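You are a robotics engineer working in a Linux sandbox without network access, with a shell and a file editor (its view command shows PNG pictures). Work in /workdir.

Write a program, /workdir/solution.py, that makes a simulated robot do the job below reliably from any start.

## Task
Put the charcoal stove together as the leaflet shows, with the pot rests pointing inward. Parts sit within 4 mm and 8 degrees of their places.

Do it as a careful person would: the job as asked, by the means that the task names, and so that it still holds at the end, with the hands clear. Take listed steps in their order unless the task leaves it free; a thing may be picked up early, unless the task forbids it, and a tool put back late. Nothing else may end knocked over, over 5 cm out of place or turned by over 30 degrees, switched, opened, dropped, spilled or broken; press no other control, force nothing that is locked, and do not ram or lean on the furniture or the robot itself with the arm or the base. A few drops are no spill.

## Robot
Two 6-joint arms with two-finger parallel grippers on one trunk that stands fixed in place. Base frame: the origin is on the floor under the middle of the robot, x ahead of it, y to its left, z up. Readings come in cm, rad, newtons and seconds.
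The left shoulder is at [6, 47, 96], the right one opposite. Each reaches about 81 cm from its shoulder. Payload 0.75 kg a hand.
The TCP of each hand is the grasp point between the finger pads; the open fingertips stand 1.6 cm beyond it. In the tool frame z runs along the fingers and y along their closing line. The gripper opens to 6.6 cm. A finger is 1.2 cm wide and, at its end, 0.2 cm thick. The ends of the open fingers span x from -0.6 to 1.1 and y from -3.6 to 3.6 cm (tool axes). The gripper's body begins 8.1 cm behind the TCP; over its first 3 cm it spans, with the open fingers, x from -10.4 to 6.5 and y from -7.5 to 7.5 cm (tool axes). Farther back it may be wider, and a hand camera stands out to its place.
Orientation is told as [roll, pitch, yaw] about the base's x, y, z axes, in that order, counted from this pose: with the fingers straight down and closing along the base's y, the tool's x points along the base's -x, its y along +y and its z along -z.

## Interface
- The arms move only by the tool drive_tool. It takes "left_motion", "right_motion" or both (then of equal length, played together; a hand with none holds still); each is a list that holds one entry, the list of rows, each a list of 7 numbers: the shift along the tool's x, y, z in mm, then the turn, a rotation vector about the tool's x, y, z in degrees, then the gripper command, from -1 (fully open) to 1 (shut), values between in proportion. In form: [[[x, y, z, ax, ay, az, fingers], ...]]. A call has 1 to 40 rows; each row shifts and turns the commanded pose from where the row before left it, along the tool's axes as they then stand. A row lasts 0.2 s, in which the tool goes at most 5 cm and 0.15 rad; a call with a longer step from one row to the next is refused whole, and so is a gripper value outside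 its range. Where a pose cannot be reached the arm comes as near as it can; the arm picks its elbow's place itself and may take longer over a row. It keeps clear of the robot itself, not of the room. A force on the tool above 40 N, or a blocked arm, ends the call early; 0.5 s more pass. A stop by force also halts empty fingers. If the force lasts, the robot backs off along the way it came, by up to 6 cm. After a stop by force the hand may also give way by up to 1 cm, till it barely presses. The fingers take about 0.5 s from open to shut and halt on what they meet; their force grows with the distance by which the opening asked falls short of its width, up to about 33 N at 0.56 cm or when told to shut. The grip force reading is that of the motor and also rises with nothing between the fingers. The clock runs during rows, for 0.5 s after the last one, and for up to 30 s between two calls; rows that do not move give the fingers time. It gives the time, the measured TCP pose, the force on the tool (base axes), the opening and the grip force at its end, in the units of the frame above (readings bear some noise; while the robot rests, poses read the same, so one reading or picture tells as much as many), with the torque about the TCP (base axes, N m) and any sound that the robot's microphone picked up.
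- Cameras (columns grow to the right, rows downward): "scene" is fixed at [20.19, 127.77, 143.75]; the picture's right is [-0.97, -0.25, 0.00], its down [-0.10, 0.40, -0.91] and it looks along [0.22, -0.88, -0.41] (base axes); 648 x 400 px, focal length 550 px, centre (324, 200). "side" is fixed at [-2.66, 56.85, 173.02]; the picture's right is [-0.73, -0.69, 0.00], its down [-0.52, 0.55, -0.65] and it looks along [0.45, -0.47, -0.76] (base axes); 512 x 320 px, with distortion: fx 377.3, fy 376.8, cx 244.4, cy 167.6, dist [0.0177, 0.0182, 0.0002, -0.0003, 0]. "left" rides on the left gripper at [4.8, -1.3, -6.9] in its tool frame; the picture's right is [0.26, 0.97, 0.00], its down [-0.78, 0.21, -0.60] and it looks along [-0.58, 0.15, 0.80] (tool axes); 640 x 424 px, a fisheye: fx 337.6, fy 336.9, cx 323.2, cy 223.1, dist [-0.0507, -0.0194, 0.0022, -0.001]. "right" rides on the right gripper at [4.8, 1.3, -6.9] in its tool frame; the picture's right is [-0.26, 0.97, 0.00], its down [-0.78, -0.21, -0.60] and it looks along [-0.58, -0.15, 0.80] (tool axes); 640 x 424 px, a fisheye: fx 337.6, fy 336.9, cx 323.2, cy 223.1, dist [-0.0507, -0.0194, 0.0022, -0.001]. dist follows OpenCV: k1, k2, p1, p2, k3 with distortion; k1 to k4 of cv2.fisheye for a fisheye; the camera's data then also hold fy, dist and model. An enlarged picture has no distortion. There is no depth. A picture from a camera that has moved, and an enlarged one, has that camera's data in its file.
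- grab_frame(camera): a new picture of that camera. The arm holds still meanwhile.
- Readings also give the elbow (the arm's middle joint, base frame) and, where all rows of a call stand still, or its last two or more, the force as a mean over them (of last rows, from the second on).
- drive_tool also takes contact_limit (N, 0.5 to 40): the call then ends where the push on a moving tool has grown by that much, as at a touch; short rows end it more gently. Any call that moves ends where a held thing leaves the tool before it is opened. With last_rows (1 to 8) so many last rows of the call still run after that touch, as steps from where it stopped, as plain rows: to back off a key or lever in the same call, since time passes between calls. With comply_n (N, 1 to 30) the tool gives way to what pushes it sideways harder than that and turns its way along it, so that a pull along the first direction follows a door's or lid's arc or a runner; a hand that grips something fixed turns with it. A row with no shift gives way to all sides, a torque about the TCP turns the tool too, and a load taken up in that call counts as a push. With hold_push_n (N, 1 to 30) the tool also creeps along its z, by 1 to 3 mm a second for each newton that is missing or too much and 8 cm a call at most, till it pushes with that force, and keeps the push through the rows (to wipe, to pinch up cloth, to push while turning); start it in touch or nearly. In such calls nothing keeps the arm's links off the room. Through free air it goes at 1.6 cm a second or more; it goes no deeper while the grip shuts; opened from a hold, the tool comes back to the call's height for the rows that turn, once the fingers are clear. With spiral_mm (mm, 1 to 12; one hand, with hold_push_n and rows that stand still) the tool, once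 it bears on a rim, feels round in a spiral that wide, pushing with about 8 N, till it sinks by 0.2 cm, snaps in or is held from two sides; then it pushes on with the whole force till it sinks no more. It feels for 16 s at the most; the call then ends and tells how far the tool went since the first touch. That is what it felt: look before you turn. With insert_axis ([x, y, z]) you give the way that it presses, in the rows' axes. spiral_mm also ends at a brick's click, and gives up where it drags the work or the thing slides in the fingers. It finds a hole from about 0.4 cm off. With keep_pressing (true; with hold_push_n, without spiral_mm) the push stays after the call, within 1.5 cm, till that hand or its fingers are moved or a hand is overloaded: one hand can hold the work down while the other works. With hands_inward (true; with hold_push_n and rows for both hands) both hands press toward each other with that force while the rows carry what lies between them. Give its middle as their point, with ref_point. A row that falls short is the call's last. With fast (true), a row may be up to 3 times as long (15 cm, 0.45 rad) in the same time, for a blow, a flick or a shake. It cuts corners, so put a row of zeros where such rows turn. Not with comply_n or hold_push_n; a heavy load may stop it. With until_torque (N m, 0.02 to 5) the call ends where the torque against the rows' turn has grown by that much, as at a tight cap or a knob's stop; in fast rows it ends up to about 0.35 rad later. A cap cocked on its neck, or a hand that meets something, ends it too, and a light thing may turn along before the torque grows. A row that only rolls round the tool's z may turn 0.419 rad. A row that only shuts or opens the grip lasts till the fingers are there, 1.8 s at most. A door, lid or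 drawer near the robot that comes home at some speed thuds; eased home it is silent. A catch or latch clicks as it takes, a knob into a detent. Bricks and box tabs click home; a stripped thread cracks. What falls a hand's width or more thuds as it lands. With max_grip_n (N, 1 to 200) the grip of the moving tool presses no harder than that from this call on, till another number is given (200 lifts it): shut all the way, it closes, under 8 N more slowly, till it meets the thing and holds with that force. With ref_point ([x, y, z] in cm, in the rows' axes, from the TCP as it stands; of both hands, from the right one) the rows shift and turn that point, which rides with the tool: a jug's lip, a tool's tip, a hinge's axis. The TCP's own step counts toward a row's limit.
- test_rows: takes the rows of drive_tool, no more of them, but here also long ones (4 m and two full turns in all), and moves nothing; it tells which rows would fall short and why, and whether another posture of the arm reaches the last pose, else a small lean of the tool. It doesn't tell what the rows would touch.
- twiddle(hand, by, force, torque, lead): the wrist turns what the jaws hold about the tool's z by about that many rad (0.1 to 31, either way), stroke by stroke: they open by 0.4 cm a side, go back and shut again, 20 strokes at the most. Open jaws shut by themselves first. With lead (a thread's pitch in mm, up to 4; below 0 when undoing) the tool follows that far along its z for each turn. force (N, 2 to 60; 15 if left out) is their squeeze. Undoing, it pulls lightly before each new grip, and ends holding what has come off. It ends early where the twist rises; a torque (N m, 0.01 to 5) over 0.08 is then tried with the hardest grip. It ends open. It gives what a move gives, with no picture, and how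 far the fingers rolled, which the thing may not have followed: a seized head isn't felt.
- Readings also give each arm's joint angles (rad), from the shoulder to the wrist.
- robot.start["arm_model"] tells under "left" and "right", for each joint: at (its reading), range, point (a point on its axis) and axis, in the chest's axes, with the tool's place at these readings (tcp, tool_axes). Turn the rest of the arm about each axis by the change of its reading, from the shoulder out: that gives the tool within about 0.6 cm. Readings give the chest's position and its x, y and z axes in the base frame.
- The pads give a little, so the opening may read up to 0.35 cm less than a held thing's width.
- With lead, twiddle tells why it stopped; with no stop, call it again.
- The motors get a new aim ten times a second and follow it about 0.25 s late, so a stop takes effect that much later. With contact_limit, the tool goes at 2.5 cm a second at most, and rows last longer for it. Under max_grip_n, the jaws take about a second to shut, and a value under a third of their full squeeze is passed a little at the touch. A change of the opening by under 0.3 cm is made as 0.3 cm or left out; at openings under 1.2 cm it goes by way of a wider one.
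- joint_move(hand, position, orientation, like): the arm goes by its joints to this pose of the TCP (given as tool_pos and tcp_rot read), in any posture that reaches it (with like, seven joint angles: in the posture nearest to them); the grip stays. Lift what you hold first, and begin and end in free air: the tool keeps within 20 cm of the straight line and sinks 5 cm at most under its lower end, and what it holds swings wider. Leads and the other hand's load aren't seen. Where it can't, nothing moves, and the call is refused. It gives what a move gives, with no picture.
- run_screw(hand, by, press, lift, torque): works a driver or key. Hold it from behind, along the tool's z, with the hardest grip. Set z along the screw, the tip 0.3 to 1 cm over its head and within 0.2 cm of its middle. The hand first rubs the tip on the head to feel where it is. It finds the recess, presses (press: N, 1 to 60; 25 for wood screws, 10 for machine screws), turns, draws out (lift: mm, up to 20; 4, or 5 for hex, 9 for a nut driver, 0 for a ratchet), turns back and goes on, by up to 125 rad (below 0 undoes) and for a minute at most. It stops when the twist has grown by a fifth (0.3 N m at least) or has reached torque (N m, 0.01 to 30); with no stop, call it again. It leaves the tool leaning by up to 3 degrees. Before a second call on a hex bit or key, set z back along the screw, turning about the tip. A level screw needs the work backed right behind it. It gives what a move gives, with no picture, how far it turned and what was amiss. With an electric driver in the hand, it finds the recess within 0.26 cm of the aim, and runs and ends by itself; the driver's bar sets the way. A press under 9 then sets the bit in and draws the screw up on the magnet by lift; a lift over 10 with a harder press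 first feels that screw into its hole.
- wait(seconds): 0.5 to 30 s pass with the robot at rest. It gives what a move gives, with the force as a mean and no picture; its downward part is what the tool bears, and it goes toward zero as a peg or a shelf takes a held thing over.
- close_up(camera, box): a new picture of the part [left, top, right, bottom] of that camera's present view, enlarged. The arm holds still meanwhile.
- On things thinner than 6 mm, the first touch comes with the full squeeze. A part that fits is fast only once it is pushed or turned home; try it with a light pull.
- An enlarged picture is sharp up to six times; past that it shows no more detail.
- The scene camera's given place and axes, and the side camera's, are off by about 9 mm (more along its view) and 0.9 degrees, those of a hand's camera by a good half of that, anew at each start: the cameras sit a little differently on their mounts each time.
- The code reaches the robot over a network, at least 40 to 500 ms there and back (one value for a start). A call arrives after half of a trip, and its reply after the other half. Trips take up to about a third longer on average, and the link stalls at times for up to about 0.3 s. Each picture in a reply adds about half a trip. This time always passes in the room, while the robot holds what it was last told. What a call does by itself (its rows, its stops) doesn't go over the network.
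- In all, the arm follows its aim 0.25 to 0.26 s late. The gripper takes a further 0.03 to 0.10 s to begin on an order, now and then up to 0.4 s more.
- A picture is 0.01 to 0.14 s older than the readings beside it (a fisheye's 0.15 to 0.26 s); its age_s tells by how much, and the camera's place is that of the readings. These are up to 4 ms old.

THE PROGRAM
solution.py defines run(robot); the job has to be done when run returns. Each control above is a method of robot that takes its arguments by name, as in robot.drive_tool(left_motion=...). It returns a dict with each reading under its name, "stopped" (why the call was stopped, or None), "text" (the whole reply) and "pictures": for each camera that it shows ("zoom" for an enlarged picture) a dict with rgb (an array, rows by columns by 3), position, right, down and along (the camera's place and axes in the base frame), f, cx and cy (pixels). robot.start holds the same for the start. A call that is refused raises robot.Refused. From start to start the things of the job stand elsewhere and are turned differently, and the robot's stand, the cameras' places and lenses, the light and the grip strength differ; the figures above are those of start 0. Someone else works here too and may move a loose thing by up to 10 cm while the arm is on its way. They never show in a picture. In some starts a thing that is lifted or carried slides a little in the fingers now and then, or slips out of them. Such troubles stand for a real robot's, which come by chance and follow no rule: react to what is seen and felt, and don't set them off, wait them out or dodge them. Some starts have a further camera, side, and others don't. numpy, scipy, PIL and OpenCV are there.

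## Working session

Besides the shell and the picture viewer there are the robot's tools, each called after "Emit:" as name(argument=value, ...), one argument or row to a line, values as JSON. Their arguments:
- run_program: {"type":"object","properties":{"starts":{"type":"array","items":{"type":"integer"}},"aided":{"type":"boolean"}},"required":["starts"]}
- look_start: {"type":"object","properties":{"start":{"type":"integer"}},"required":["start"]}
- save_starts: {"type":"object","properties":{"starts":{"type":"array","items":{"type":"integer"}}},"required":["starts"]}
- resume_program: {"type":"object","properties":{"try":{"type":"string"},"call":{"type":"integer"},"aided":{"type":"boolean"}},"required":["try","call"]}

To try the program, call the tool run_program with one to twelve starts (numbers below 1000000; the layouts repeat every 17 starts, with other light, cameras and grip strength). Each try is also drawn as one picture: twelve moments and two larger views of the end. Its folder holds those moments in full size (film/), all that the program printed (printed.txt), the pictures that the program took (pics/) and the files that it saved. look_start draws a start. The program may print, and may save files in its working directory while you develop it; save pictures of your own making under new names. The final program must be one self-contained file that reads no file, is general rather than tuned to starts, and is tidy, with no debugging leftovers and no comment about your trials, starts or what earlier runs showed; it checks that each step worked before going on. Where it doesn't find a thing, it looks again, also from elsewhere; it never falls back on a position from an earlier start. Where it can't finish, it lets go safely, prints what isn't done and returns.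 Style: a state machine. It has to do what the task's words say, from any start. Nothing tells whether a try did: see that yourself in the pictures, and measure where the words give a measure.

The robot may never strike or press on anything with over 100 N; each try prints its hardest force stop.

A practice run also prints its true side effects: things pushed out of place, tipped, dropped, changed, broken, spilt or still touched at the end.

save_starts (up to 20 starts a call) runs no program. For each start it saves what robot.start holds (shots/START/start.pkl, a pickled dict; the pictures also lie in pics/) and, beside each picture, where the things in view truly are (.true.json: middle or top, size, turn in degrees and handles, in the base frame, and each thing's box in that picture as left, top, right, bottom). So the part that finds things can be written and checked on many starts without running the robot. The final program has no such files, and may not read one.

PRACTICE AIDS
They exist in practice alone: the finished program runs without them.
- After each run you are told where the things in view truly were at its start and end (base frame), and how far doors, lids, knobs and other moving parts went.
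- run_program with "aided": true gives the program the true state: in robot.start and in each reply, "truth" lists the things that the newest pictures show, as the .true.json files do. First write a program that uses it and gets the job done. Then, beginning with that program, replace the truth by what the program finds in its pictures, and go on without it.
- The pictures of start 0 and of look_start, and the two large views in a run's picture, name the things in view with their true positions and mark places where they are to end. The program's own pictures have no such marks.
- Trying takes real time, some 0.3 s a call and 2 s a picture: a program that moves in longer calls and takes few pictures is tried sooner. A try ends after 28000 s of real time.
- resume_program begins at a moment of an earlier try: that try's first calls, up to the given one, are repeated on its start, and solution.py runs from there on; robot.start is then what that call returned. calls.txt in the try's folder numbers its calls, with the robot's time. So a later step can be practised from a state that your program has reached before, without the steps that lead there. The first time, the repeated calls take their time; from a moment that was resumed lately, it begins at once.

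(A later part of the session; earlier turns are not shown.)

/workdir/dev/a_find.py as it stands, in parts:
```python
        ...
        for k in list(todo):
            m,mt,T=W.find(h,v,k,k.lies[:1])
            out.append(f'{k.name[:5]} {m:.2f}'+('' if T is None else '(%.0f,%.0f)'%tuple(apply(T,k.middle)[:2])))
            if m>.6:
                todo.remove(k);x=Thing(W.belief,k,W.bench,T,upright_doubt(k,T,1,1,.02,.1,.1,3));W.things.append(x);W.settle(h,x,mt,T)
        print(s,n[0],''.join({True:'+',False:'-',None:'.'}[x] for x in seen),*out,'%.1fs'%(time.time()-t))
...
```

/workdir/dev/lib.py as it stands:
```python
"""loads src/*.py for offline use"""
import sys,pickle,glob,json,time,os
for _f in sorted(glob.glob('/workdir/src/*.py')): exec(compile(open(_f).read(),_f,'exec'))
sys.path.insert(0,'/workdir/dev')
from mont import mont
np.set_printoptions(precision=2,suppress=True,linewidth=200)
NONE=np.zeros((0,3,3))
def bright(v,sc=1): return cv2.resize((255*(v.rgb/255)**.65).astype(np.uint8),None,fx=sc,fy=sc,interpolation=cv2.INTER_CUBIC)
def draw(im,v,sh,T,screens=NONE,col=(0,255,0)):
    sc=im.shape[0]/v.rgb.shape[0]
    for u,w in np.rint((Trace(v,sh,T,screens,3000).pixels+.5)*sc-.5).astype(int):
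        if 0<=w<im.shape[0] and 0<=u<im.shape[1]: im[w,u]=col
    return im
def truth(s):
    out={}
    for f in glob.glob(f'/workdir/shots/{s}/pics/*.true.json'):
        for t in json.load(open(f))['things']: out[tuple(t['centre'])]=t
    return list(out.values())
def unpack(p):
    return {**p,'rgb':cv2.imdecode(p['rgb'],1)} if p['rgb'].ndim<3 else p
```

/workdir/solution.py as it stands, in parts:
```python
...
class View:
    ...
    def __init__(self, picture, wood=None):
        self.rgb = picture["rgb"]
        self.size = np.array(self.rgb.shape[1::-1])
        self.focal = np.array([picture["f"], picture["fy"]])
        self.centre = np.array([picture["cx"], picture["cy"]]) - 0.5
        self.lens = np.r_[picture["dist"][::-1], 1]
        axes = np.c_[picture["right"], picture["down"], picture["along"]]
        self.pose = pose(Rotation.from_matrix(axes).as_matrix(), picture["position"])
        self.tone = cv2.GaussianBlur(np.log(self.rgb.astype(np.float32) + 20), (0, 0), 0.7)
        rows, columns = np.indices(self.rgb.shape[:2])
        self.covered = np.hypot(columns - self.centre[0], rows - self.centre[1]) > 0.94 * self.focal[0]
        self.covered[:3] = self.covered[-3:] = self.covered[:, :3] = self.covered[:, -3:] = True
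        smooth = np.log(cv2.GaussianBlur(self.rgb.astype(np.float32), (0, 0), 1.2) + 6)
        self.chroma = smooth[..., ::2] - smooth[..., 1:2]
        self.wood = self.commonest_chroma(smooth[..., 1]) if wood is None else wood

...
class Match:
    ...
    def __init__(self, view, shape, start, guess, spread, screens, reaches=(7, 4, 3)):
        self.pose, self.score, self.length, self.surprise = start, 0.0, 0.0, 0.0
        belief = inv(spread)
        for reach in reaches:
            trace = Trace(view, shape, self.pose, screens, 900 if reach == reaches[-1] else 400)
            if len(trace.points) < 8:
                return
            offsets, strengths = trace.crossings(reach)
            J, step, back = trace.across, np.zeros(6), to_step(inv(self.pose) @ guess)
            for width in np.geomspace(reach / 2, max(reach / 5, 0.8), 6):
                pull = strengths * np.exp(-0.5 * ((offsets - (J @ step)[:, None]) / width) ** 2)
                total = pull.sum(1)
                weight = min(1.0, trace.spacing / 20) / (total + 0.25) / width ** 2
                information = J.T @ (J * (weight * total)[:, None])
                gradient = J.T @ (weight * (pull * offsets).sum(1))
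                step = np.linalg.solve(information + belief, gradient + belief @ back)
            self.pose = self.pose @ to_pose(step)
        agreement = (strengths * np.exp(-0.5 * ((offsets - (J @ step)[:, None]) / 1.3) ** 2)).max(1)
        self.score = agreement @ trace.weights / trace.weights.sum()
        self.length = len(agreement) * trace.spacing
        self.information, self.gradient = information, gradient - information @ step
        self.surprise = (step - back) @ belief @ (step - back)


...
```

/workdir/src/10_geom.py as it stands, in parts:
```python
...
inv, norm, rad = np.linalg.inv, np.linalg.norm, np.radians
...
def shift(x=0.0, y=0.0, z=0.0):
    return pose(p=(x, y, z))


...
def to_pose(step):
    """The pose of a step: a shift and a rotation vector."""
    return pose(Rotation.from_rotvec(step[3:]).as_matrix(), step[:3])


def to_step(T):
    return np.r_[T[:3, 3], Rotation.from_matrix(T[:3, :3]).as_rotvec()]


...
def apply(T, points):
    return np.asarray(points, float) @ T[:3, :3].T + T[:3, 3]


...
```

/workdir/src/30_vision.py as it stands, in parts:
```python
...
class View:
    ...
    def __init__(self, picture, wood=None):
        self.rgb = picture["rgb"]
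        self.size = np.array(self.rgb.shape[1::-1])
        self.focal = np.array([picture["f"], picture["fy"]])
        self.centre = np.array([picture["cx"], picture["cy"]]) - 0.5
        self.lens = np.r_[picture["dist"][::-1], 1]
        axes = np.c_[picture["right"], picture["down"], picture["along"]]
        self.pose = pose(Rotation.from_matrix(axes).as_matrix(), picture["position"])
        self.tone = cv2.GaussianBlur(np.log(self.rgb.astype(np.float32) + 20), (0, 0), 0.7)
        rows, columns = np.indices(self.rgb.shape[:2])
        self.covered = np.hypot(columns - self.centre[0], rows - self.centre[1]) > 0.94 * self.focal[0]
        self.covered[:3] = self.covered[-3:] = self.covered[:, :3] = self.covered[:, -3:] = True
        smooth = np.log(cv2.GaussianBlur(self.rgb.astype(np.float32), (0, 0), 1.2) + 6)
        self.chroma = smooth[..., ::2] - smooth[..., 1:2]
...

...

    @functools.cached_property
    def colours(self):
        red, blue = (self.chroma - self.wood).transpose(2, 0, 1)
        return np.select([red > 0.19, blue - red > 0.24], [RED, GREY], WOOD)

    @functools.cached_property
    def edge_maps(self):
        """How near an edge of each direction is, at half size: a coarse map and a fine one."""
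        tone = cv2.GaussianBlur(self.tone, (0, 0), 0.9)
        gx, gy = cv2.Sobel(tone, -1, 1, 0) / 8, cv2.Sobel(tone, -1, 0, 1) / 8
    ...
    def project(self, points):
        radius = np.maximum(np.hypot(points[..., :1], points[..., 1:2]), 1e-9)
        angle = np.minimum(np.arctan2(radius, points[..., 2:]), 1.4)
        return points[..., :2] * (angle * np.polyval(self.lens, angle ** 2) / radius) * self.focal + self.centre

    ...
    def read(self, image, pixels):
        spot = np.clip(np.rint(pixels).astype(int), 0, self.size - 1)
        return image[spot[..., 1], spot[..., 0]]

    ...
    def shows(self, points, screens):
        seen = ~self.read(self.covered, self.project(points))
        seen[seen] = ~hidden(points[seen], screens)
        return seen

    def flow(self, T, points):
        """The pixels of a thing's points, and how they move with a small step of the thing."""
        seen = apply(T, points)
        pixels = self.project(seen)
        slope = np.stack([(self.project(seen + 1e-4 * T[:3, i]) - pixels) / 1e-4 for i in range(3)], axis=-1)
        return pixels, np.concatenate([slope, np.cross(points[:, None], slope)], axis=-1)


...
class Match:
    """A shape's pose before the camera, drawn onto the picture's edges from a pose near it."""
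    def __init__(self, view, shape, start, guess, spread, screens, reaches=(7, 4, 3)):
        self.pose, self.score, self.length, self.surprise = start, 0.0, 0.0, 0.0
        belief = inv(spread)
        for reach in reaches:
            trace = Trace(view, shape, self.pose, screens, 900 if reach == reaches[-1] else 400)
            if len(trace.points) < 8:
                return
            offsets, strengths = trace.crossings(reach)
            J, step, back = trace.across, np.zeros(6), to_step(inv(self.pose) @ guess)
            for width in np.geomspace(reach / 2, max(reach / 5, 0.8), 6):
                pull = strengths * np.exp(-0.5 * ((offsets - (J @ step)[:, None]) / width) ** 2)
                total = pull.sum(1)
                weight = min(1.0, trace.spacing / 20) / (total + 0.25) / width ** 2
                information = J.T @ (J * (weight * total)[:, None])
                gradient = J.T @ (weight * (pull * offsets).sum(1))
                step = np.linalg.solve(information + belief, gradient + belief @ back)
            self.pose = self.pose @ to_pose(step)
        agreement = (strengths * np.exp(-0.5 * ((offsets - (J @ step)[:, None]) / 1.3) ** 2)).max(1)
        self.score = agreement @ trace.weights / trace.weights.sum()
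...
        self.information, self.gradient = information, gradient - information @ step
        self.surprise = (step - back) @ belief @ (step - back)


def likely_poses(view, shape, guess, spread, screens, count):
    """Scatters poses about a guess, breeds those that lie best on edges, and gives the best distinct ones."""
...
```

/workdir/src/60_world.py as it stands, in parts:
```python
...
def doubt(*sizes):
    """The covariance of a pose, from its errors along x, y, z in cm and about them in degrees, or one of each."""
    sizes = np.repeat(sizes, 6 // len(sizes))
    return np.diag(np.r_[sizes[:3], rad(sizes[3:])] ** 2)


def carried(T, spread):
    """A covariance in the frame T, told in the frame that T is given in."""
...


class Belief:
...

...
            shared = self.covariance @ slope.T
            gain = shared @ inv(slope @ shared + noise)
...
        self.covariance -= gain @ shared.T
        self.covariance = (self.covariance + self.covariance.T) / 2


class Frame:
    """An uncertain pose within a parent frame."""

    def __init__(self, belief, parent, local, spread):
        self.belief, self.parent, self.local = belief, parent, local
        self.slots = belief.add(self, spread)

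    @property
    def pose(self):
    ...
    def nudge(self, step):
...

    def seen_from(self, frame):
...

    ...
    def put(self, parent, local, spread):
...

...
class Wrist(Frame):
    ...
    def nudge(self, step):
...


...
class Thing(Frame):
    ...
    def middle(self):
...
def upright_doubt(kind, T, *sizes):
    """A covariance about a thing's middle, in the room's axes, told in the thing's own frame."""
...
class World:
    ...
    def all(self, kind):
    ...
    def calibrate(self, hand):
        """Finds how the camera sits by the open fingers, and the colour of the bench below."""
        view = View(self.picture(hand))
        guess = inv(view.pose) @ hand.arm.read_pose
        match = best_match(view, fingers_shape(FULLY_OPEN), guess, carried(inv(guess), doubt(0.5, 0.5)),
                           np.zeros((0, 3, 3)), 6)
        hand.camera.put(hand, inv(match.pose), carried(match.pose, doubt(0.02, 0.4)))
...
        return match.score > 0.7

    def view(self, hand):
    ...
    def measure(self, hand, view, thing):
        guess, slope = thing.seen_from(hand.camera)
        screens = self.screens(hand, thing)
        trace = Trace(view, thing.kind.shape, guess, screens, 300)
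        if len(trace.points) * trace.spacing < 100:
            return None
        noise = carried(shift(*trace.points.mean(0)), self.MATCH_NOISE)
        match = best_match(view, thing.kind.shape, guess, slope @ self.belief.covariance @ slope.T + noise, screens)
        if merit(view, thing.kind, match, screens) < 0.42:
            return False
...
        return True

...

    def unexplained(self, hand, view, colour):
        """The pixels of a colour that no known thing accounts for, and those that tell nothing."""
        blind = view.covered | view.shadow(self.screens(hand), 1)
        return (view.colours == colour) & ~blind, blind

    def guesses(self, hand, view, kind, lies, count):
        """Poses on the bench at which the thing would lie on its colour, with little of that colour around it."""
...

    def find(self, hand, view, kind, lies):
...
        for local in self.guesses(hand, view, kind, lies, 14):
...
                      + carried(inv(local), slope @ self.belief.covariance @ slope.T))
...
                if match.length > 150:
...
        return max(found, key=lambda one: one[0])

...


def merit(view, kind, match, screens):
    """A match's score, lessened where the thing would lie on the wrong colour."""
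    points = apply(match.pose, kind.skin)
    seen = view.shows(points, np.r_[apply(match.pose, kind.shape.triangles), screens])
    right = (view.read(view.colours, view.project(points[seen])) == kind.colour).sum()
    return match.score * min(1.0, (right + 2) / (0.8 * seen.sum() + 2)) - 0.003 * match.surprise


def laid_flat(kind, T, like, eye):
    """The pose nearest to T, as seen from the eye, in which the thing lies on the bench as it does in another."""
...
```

View /workdir/pics/a.png

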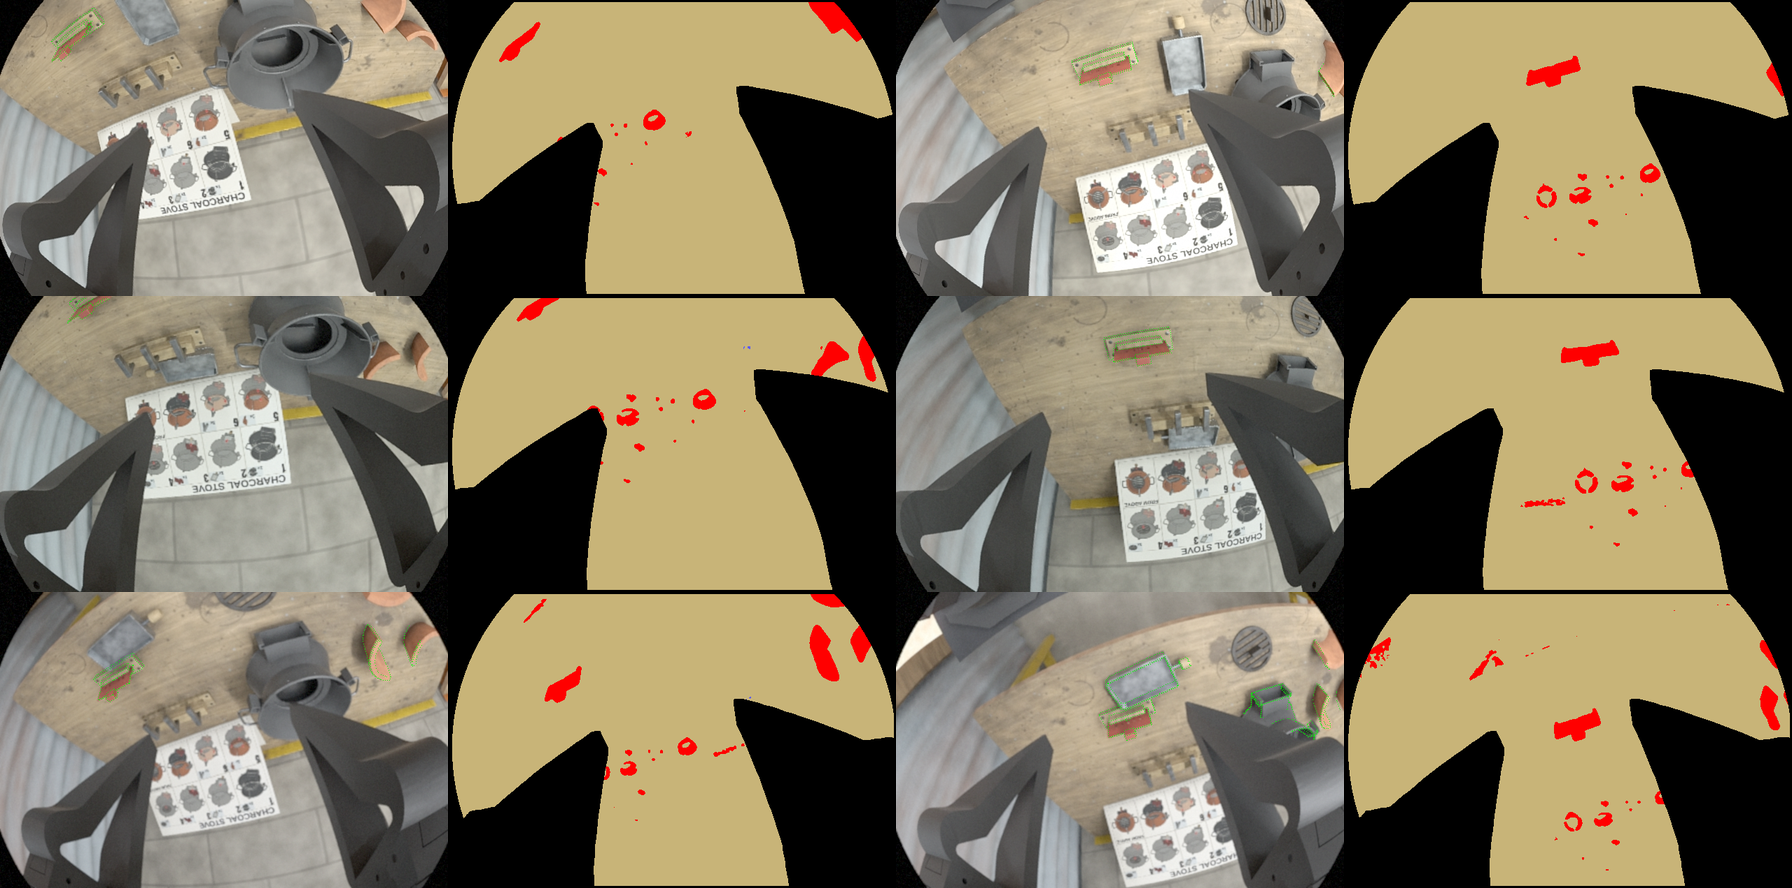

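```bash
cd /workdir; python3 - <<'E'
p='/workdir/src/30_vision.py';s=open(p).read()
a=s.index('        self.wood = self.commonest');b=s.index('    @functools.cached_property\n    def colours')
s=s[:a]+'''        self.wood = wood

    def commonest_chroma(self, points):
        pixels = self.project(points)
        sample = self.read(self.chroma, pixels[~self.read(self.covered, pixels)])
        alike = norm(sample[:, None] - sample, axis=2) < 0.06
        warm = sample @ (1, -1) >= np.percentile(sample @ (1, -1), 55)
        return np.median(sample[alike[np.argmax(alike.sum(1) * warm)]], axis=0)

'''+s[b:]
s=s.replace("        self.length = len(agreement) * trace.spacing\n","        self.length, self.middle = len(agreement) * trace.spacing, trace.points.mean(0)\n")
open(p,'w').write(s)
p='/workdir/src/60_world.py';s=open(p).read()
a=s.index('    def correct(self');b=s.index('class Frame:')
s=s[:a]+'''    def correct(self, frame, viewpoint, seen, noise):
        """Takes in that one frame was seen to have this pose in another."""
        made = np.zeros(len(self.covariance))
        for _ in range(3):
            expected, slope = frame.seen_from(viewpoint)
            shared = self.covariance @ slope.T
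            gain = shared @ inv(slope @ shared + noise)
            changes = gain @ (to_step(inv(expected) @ seen) + slope @ made) - made
            made += changes
            for one, change in zip(self.frames, changes.reshape(-1, 6)):
                one.nudge(change)
        self.covariance -= gain @ shared.T
        self.covariance = (self.covariance + self.covariance.T) / 2


'''+s[b:]
s=s.replace("        hand.wood = view.wood\n","        ahead = self.SEARCHED[(abs(self.SEARCHED - (52, 0, 0)) < (16, 50, 1)).all(1)]\n        hand.wood = view.commonest_chroma(apply(inv(view.pose) @ self.bench.pose, ahead))\n")
a=s.index('        spread = inv(match.information + 1e-3');b=s.index('    def unexplained')
s=s[:a]+'''        self.take_in(hand, thing, match)
        return True

    def take_in(self, hand, thing, match):
        spread = inv(match.information + carried(inv(shift(*match.middle)).T[:0].sum() + np.eye(4), np.eye(6)))
'''+s[b:]
s=s.replace('''        spread = inv(match.information + carried(inv(shift(*match.middle)).T[:0].sum() + np.eye(4), np.eye(6)))
''','''        about_middle = functools.partial(carried, shift(*match.middle))
        spread = inv(match.information + inv(about_middle(doubt(3, 20))))
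        self.belief.correct(thing, hand.camera, match.pose @ to_pose(spread @ match.gradient),
                            2 * spread + about_middle(self.MATCH_NOISE))

''')
a=s.index('    def find(self');b=s.index('def merit(')
s=s[:a]+'''    def find(self, hand, view, kind, lies):
        """Looks for one more thing of this kind on the bench; gives the merit, the match and the pose there."""
        bench, slope = self.bench.seen_from(hand.camera)
        screens, eye, found = self.screens(hand), inv(bench)[:3, 3], [(0.0, None, None)]
        for local in self.guesses(hand, view, kind, lies, 14):
            guess = bench @ local
            spread = (upright_doubt(kind, local, 10, 10, 0.05, 0.3, 0.3, 10)
                      + carried(inv(local), slope @ self.belief.covariance @ slope.T))
            sideways = view.flow(guess, kind.middle[None])[1][0] * norm(apply(guess, kind.middle)) / view.focal[0]
            spread = inv(inv(spread) + sideways.T @ sideways / 1.3 ** 2)
            for start in likely_poses(view, kind.shape, guess, spread, screens, 1):
                match = Match(view, kind.shape, start, guess, 2 * spread, screens)
                if match.length > 150:
                    shown = view.shows(apply(match.pose, kind.skin), screens).mean()
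                    found.append((merit(view, kind, match, screens) * min(1, 0.4 + shown), match,
                                  laid_flat(kind, inv(bench) @ match.pose, local, eye)))
        return max(found, key=lambda one: one[0])

    def settle(self, hand, thing, match, local):
        """Takes in that a thing was found on the bench."""
        thing.put(self.bench, local, upright_doubt(thing.kind, local, 20, 20, 0.03, 0.2, 0.2, 45))
        thing.lost = False
        self.take_in(hand, thing, match)


'''+s[b:]
open(p,'w').write(s)
p='/workdir/dev/a_find.py';s=open(p).read()
s=s.replace("W.things.append(x);W.measure(h,v,x)","W.things.append(x);W.settle(h,x,mt,T)").replace("m,T=W.find","m,mt,T=W.find")
open(p,'w').write(s)
E
cd dev; (timeout 500 python3 a_find.py 1 10 > /tmp/o1 &  sleep 8; timeout 500 python3 a_find.py 5 8 15; wait; cat /tmp/o1)
```

```text
5 r  body 0.73(52,-4) linin 0.68(44,22) linin 0.37(53,29) linin 0.37(53,29) grate 0.40(75,-26) ash p 0.50(72,-27) shutt 0.72(39,-40) pot r 0.42(71,-35) 3.8s
5 l ++. linin 0.84(37,38) linin 0.81(54,37) grate 0.43(78,-55) ash p 0.54(81,-54) pot r 0.46(70,-31) 2.4s
5 r +++++ grate 0.43(75,-33) ash p 0.68(40,-25) pot r 0.44(68,-23) 1.7s
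5 l ++++++ grate 0.24(32,-4) pot r 0.18(47,-1) 1.1s
5 r +++..+ grate 0.42(77,-48) pot r 0.41(70,-53) 1.2s
5 l -+.+++ grate 0.38(48,-12) pot r 0.39(45,-3) 0.9s
5 r +....+ grate 0.42(76,-49) pot r 0.45(71,-43) 1.1s
5 l ++.++. grate 0.39(77,-44) pot r 0.00 0.4s
  bench 74.27 [('body', [54.5, -4.9], -120), ('linin', [45.3, 21.3], 85), ('shutt', [37.1, -40.4], 0), ('linin', [38.1, 37.6], 43), ('linin', [55.4, 36.0], 169), ('ash p', [40.0, -25.3], -1)]
8 r  body 0.71(52,1) linin 0.71(69,21) linin 0.65(61,37) linin 0.17(78,-12) grate 0.46(69,-26) ash p 0.58(65,-25) shutt 0.76(37,-36) pot r 0.48(73,-39) 3.9s
8 l +++. linin 0.79(37,30) grate 0.49(68,-29) ash p 0.50(76,-35) pot r 0.56(64,-23) 2.3s
8 r +..++ grate 0.43(67,-26) ash p 0.64(64,-29) pot r 0.41(71,-24) 1.7s
8 l ++.+++ grate 0.39(31,5) pot r 0.45(55,-31) 1.1s
8 r +..+.+ grate 0.47(72,-29) pot r 0.46(66,-23) 1.1s
8 l ++-.++ grate 0.39(73,-41) pot r 0.35(41,3) 0.9s
8 r +....+ grate 0.42(77,-36) pot r 0.43(74,-42) 1.1s
8 l ++-... grate 0.48(79,-39) pot r 0.48(83,-30) 0.7s
  bench 73.96 [('body', [54.7, -0.0], -120), ('linin', [67.6, 21.0], -111), ('linin', [60.3, 37.1], -96), ('shutt', [37.1, -35.4], 180), ('linin', [36.2, 30.6], 89), ('ash p', [63.8, -28.3], 87)]
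15 r  body 0.69(65,-1) linin 0.66(59,22) linin 0.65(52,40) linin 0.18(48,-36) grate 0.33(43,-32) ash p 0.68(41,-31) shutt 0.70(49,-38) pot r 0.41(83,-36) 3.8s
15 l +++.. linin 0.84(42,21) grate 0.45(85,-51) pot r 0.45(79,-40) 1.6s
15 r ++++++ grate 0.31(40,-9) pot r 0.33(76,-39) 1.2s
15 l ++++++ grate 0.29(40,-9) pot r 0.17(39,-5) 0.9s
15 r ++.++. grate 0.37(40,-8) pot r 0.35(78,-32) 1.1s
15 l .++..+ grate 0.00 pot r 0.00 0.2s
15 r ++.++. grate 0.32(85,-40) pot r 0.37(80,-43) 1.0s
15 l +++..+ grate 0.52(85,-46) pot r 0.63(83,-44) 0.7s
  bench 73.91 [('body', [63.4, -5.3], 0), ('linin', [63.2, 17.7], -68), ('linin', [58.9, 35.6], -143), ('ash p', [39.6, -32.9], -83), ('shutt', [46.7, -40.6], 0), ('linin', [42.4, 20.6], 19), ('pot r', [82.8, -43.8], 24)]
1 r  body 0.71(51,-3) linin 0.75(57,19) linin 0.74(62,38) linin 0.28(33,-34) grate 0.43(77,-45) ash p 0.53(78,-46) shutt 0.75(37,-37) pot r 0.43(73,-27) 3.9s
1 l +++. linin 0.70(36,50) grate 0.45(79,-40) ash p 0.50(78,-38) pot r 0.49(74,-31) 2.1s
1 r ++++. grate 0.40(78,-27) ash p 0.74(35,-11) pot r 0.39(70,-33) 1.7s
1 l +++.++ grate 0.49(33,17) pot r 0.38(56,-30) 1.2s
1 r ++.+.+ grate 0.46(78,-10) pot r 0.39(73,-42) 1.1s
1 l +++.++ grate 0.39(48,-5) pot r 0.34(43,2) 1.1s
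1 r +..... grate 0.42(78,-37) pot r 0.44(75,-43) 1.1s
1 l +++.+. grate 0.42(79,-37) pot r 0.58(79,-24) 0.7s
  bench 73.99 [('body', [54.6, 1.4], -119), ('linin', [51.2, 23.3], -95), ('linin', [54.6, 43.4], -17), ('shutt', [38.0, -34.6], 2), ('linin', [35.8, 51.0], -49), ('ash p', [35.0, -10.4], -92)]
10 r  body 0.57(53,4) linin 0.73(62,31) linin 0.14(76,-33) linin 0.14(76,-33) grate 0.41(76,-37) ash p 0.48(75,-36) shutt 0.69(36,-31) pot r 0.40(71,-30) 3.8s
10 l +. body 0.75(54,5) linin 0.82(45,51) linin 0.82(39,35) grate 0.44(77,-38) ash p 0.54(76,-37) pot r 0.52(78,-47) 3.3s
10 r .++.+ grate 0.36(78,-34) ash p 0.72(34,-17) pot r 0.42(72,-36) 1.8s
10 l ++++++ grate 0.42(30,3) pot r 0.27(26,6) 1.1s
10 r .++..+ grate 0.40(81,-28) pot r 0.41(79,-44) 1.1s
10 l +.++++ grate 0.24(30,4) pot r 0.19(26,9) 1.0s
10 r ..+... grate 0.39(77,-29) pot r 0.41(72,-32) 1.1s
10 l +.+++. grate 0.49(78,-30) pot r 0.57(71,-30) 0.8s
  bench 73.72 [('linin', [59.9, 32.8], -67), ('shutt', [37.1, -30.0], -179), ('body', [53.3, 5.4], 1), ('linin', [44.6, 51.2], 88), ('linin', [38.2, 35.5], -4), ('ash p', [34.0, -16.5], 6)]
```

View /workdir/pics/a.png

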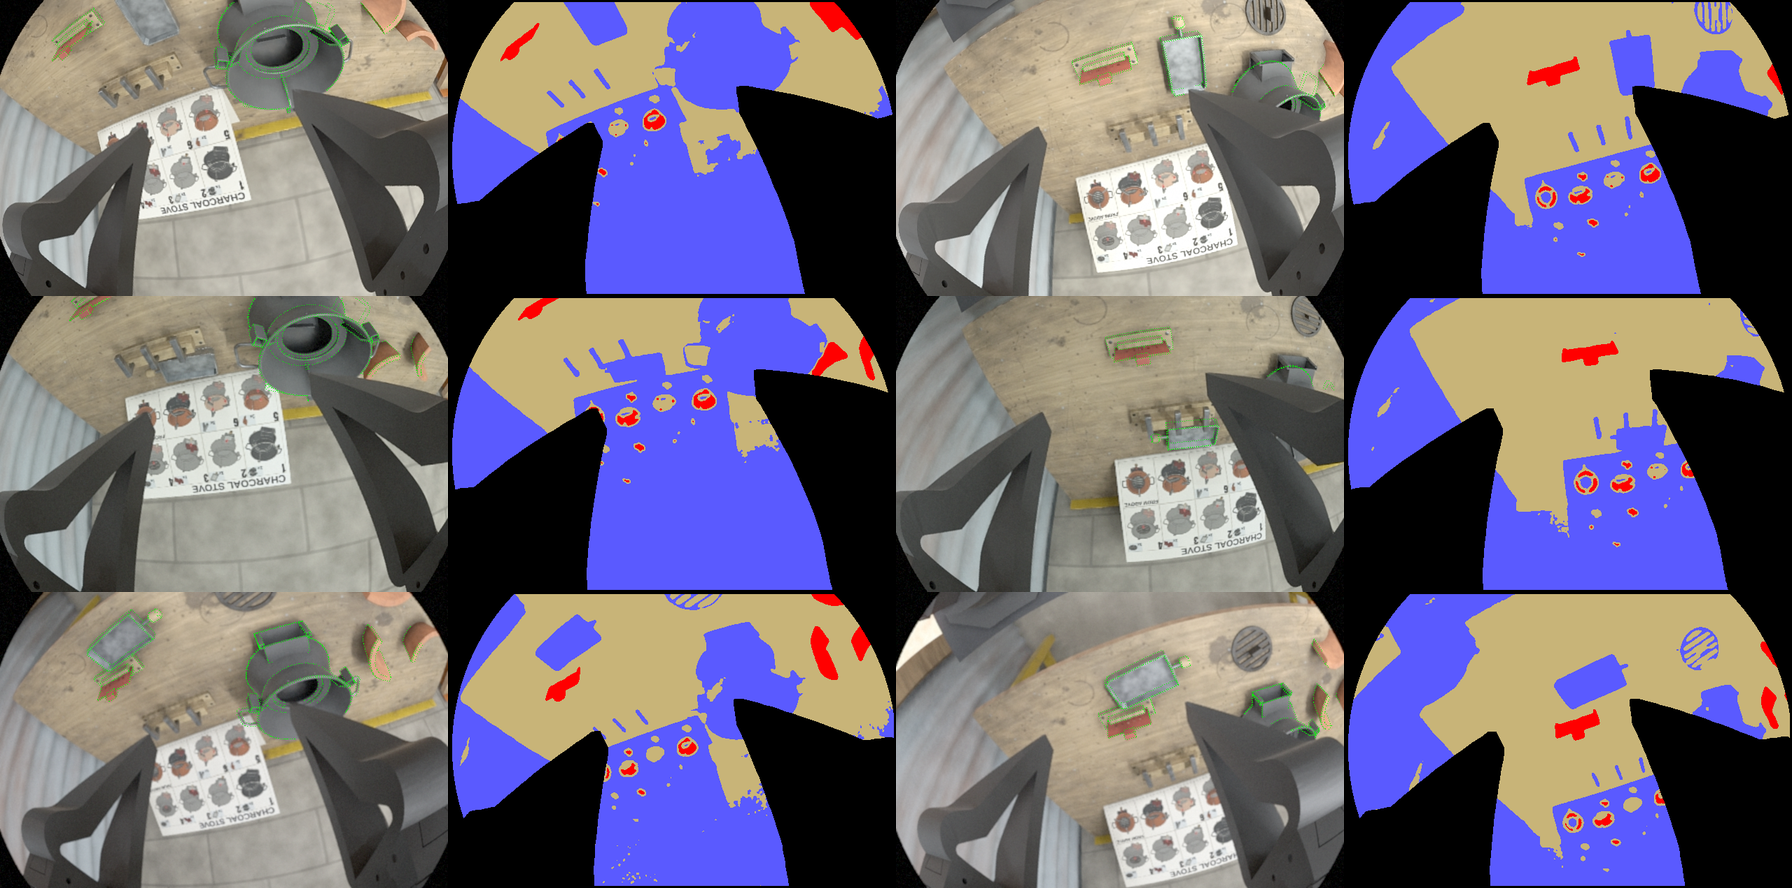

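```bash
cd /workdir; ls -la . src dev; wc -l src/*.py; cat src/10_geom.py
```

```text
.:
total 72
drwxr-xr-x  8 agent agent  4096 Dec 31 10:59 .
drwxr-xr-x 22 root  root   4096 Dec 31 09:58 ..
drwxr-xr-x  2 agent agent  4096 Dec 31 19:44 dev
drwxr-xr-x  2 agent agent  4096 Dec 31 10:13 pics
drwxr-xr-x 28 agent agent  4096 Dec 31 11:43 runs
drwxr-xr-x 19 agent agent  4096 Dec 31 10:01 shots
-rw-r--r--  1 agent agent 33066 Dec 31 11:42 solution.py
drwxr-xr-x  2 agent agent  4096 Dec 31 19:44 src
drwxr-xr-x  3 agent agent  4096 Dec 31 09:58 start0

dev:
total 78252
drwxr-xr-x 2 agent agent     4096 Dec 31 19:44 .
drwxr-xr-x 8 agent agent     4096 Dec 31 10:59 ..
-rw-r--r-- 1 agent agent     1348 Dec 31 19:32 a_err.py
-rw-r--r-- 1 agent agent     1590 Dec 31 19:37 a_err2.py
-rw-r--r-- 1 agent agent     1565 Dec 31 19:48 a_find.py
-rw-r--r-- 1 agent agent  5574378 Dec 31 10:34 body1.pkl
-rw-r--r-- 1 agent agent 66126263 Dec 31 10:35 body2.pkl
-rw-r--r-- 1 agent agent   167636 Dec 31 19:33 err.pkl
-rw-r--r-- 1 agent agent     3125 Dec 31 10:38 f_body.py
-rw-r--r-- 1 agent agent      467 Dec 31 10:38 f_body3.py
-rw-r--r-- 1 agent agent     1925 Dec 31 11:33 f_finger.py
-rw-r--r-- 1 agent agent     3218 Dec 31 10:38 f_parts.py
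-rw-r--r-- 1 agent agent  8179830 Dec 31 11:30 fingers.pkl
-rw-r--r-- 1 agent agent     6093 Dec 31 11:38 geom_old.py
-rw-r--r-- 1 agent agent     3025 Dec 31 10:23 kin0.py
-rw-r--r-- 1 agent agent      951 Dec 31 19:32 lib.py
-rw-r--r-- 1 agent agent     6309 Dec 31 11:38 mfit.py
-rw-r--r-- 1 agent agent      581 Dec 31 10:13 mont.py
-rw-r--r-- 1 agent agent      442 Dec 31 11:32 mount4.pkl
-rw-r--r-- 1 agent agent     1994 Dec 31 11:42 x_collect.py

src:
total 68
drwxr-xr-x 2 agent agent  4096 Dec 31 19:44 .
drwxr-xr-x 8 agent agent  4096 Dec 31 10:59 ..
-rw-r--r-- 1 agent agent  7337 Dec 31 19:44 10_geom.py
-rw-r--r-- 1 agent agent  4043 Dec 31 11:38 20_shapes.py
-rw-r--r-- 1 agent agent 11344 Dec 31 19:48 30_vision.py
-rw-r--r-- 1 agent agent  8903 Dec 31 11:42 40_arm.py
-rw-r--r-- 1 agent agent  6653 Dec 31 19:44 50_kinds.py
-rw-r--r-- 1 agent agent 12638 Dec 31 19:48 60_world.py
  196 src/10_geom.py
   78 src/20_shapes.py
  205 src/30_vision.py
  177 src/40_arm.py
  128 src/50_kinds.py
  279 src/60_world.py
 1063 total
import functools
import itertools

import cv2
import numpy as np
from scipy import ndimage
from scipy.spatial import ConvexHull
from scipy.spatial.transform import Rotation

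inv, norm, rad = np.linalg.inv, np.linalg.norm, np.radians


# ---------------------------------------------------------------- poses

def pose(R=None, p=None):
    T = np.eye(4)
    if R is not None:
        T[:3, :3] = R
    if p is not None:
        T[:3, 3] = p
    return T


def shift(x=0.0, y=0.0, z=0.0):
    return pose(p=(x, y, z))


def turn(axis, degrees):
    i, j = {"x": (1, 2), "y": (2, 0), "z": (0, 1)}[axis]
    c, s = np.cos(rad(degrees)), np.sin(rad(degrees))
    T = np.zeros(np.shape(c) + (4, 4)) + np.eye(4)
    T[..., i, i], T[..., i, j], T[..., j, i], T[..., j, j] = c, -s, s, c
    return T


def to_pose(step):
    """The pose of a step: a shift and a rotation vector."""
    return pose(Rotation.from_rotvec(step[3:]).as_matrix(), step[:3])


def to_step(T):
    return np.r_[T[:3, 3], Rotation.from_matrix(T[:3, :3]).as_rotvec()]


def adjoint(T):
    """Carries a small step in the frame T over to the frame that T is given in."""
    A = np.zeros((6, 6))
    A[:3, :3] = A[3:, 3:] = T[:3, :3]
    A[:3, 3:] = np.cross(T[:3, 3], T[:3, :3].T).T
    return A


def apply(T, points):
    return np.asarray(points, float) @ T[:3, :3].T + T[:3, 3]


def unit(v):
    return v / np.maximum(norm(v, axis=-1, keepdims=True), 1e-12)


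def dot(a, b):
    return np.einsum("...i,...i->...", a, b)


def angle_between(A, B):
    return np.degrees(np.arccos(np.clip((np.sum(A[:3, :3] * B[:3, :3]) - 1) / 2, -1, 1)))


def yaw_of(T):
    return np.degrees(np.arctan2(T[1, 0] - T[0, 1], T[0, 0] + T[1, 1]))


def tilt_of(T):
    return np.degrees(np.arccos(np.clip(T[2, 2], -1, 1)))


def blend(A, B, t):
    R = A[:3, :3] @ Rotation.from_rotvec(t * to_step(inv(A) @ B)[3:]).as_matrix()
    return pose(R, (1 - t) * A[:3, 3] + t * B[:3, 3])


# ---------------------------------------------------------------- shapes

class Shape:
    """A rigid body: triangles that hide things, and edges to look for in pictures.

    An edge holds its two ends and the normals of its two faces. A sharp edge
    shows from all sides, a smooth one only as an outline.
    """

    def __init__(self, triangles, edges, sharp, rounding):
        self.triangles, self.edges, self.sharp, self.rounding = triangles, edges, sharp, rounding

    def at(self, T):
        edges = self.edges @ T[:3, :3].T
        edges[:, :2] += T[:3, 3]
        return Shape(apply(T, self.triangles), edges, self.sharp, self.rounding)

    def mirrored(self):
        image = self.at(np.diag([1.0, -1, 1, 1]))
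        return Shape(image.triangles[:, ::-1], image.edges, self.sharp, self.rounding)

    def without_edges(self, where=lambda x, y, z: np.ones(len(x), bool)):
        keep = ~where(*self.edges[:, :2].mean(1).T)
        return Shape(self.triangles, self.edges[keep], self.sharp[keep], self.rounding[keep])

    def surface(self, count):
        """Points spread over the surface, and the normals there."""
        a, b, c = self.triangles.transpose(1, 0, 2)
        normals = np.cross(b - a, c - a)
        area = np.cumsum(norm(normals, axis=1))
        i = np.searchsorted(area, (np.arange(count) + 0.5) * area[-1] / count)
        u, v = (np.arange(count)[:, None] * step % 1 for step in (0.754878, 0.569840))
        u, v = np.where(u + v > 1, (1 - u, 1 - v), (u, v))
        return a[i] + u * (b - a)[i] + v * (c - a)[i], unit(normals[i])


def union(*shapes):
    return Shape(*(np.concatenate([getattr(s, field) for s in shapes])
                   for field in ("triangles", "edges", "sharp", "rounding")))


def loft(rings, closed=False, rounding=0.0):
    """The solid whose cross-sections are these polygons."""
    rings = np.asarray(rings, float)
    n, m = rings.shape[:2]
    corners = rings.reshape(-1, 3)
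    faces = [[i * m + j, i * m + (j + 1) % m, (i + 1) % n * m + (j + 1) % m, (i + 1) % n * m + j]
             for i in range(n if closed else n - 1) for j in range(m)]
    if not closed:
        faces += [list(range(m))[::-1], list(range((n - 1) * m, n * m))]
    triangles = corners[[(f[0], f[k], f[k + 1]) for f in faces for k in range(1, len(f) - 1)]]
    outward = int(np.sign(np.linalg.det(triangles).sum()))
    spots = corners[[[f[k * len(f) // 4] for k in range(4)] for f in faces]]
    normals = outward * unit(np.cross(spots[:, 2] - spots[:, 0], spots[:, 3] - spots[:, 1]))
    sides = {}
    for face, normal in zip(faces, normals):
        for ends in zip(face, face[1:] + face[:1]):
            sides.setdefault(tuple(sorted(ends)), []).append(normal)
    edges = np.array([[corners[a], corners[b], *pair] for (a, b), pair in sides.items()])
    sharp = dot(edges[:, 2], edges[:, 3]) < 0.85
    return Shape(triangles[:, ::outward], edges, sharp, rounding * sharp)


def prism(outline, z, rounding=0.0):
    return loft([[(x, y, level) for x, y in outline] for level in z], rounding=rounding)


def box(x, y, z, rounding=0.0):
    """Each extent is a pair of limits or one half width."""
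    x, y, z = ((-e, e) if np.isscalar(e) else e for e in (x, y, z))
    return prism([(x[0], y[0]), (x[1], y[0]), (x[1], y[1]), (x[0], y[1])], z, rounding)


def lathe(profile, sweep=360, steps=48):
    """A closed (radius, z) profile swept about z, evenly to both sides of x."""
    whole = sweep == 360
    angles = rad(np.linspace(-sweep / 2, sweep / 2, steps + 1))[:steps + (not whole)]
    return loft([[(r * np.cos(a), r * np.sin(a), z) for r, z in profile] for a in angles], closed=whole)


def spindle(profile, steps=20):
    """A solid turned about z, from its (radius, z) outline."""
    angles = np.arange(steps) * 2 * np.pi / steps
    return loft([[(r * np.cos(a), r * np.sin(a), z) for a in angles] for r, z in profile])


def bent_rod(path, radius):
    """A round rod along a plane path."""
    path = np.asarray(path, float)
    legs = unit(np.diff(path, axis=0))
    along = unit(np.r_[legs[:1], legs] + np.r_[legs, legs[-1:]])
    up = unit(np.cross(legs[0], legs[1]))
    angles = np.arange(12) * np.pi / 6
    rod = loft([[p + radius * (np.cos(a) * up + np.sin(a) * np.cross(up, d)) for a in angles]
                for p, d in zip(path, along)])
    return Shape(rod.triangles, rod.edges, np.zeros_like(rod.sharp), rod.rounding)


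def hidden(points, triangles, margin=0.12):
    """Which points lie behind any of the triangles, as seen from the origin."""
    if not len(points) or not len(triangles):
        return np.zeros(len(points), bool)
    slopes, corners = points[:, :2] / points[:, 2:], triangles.transpose(1, 0, 2)
    flat, depth = corners[..., :2], corners[..., 2:]
    corners = corners[:, ~((flat < depth * slopes.min(0)).all(0) | (flat > depth * slopes.max(0)).all(0)).any(1)]
    weights = np.cross(np.roll(corners, -1, 0), np.roll(corners, -2, 0))
    volumes = dot(weights[0], corners[0])
    facing = volumes < -1e-7
    weights = (weights[:, facing].transpose(0, 2, 1) / volumes[facing]).astype(np.float32)
    points = (points - margin * unit(points)).astype(np.float32)
    found = []
    for chunk in np.array_split(points, len(points) // 256 + 1):
        a, b, c = chunk @ weights
        found.append(((np.minimum(np.minimum(a, b), c) >= 0) & (a + b + c > 1)).any(1))
    return np.concatenate(found)
```

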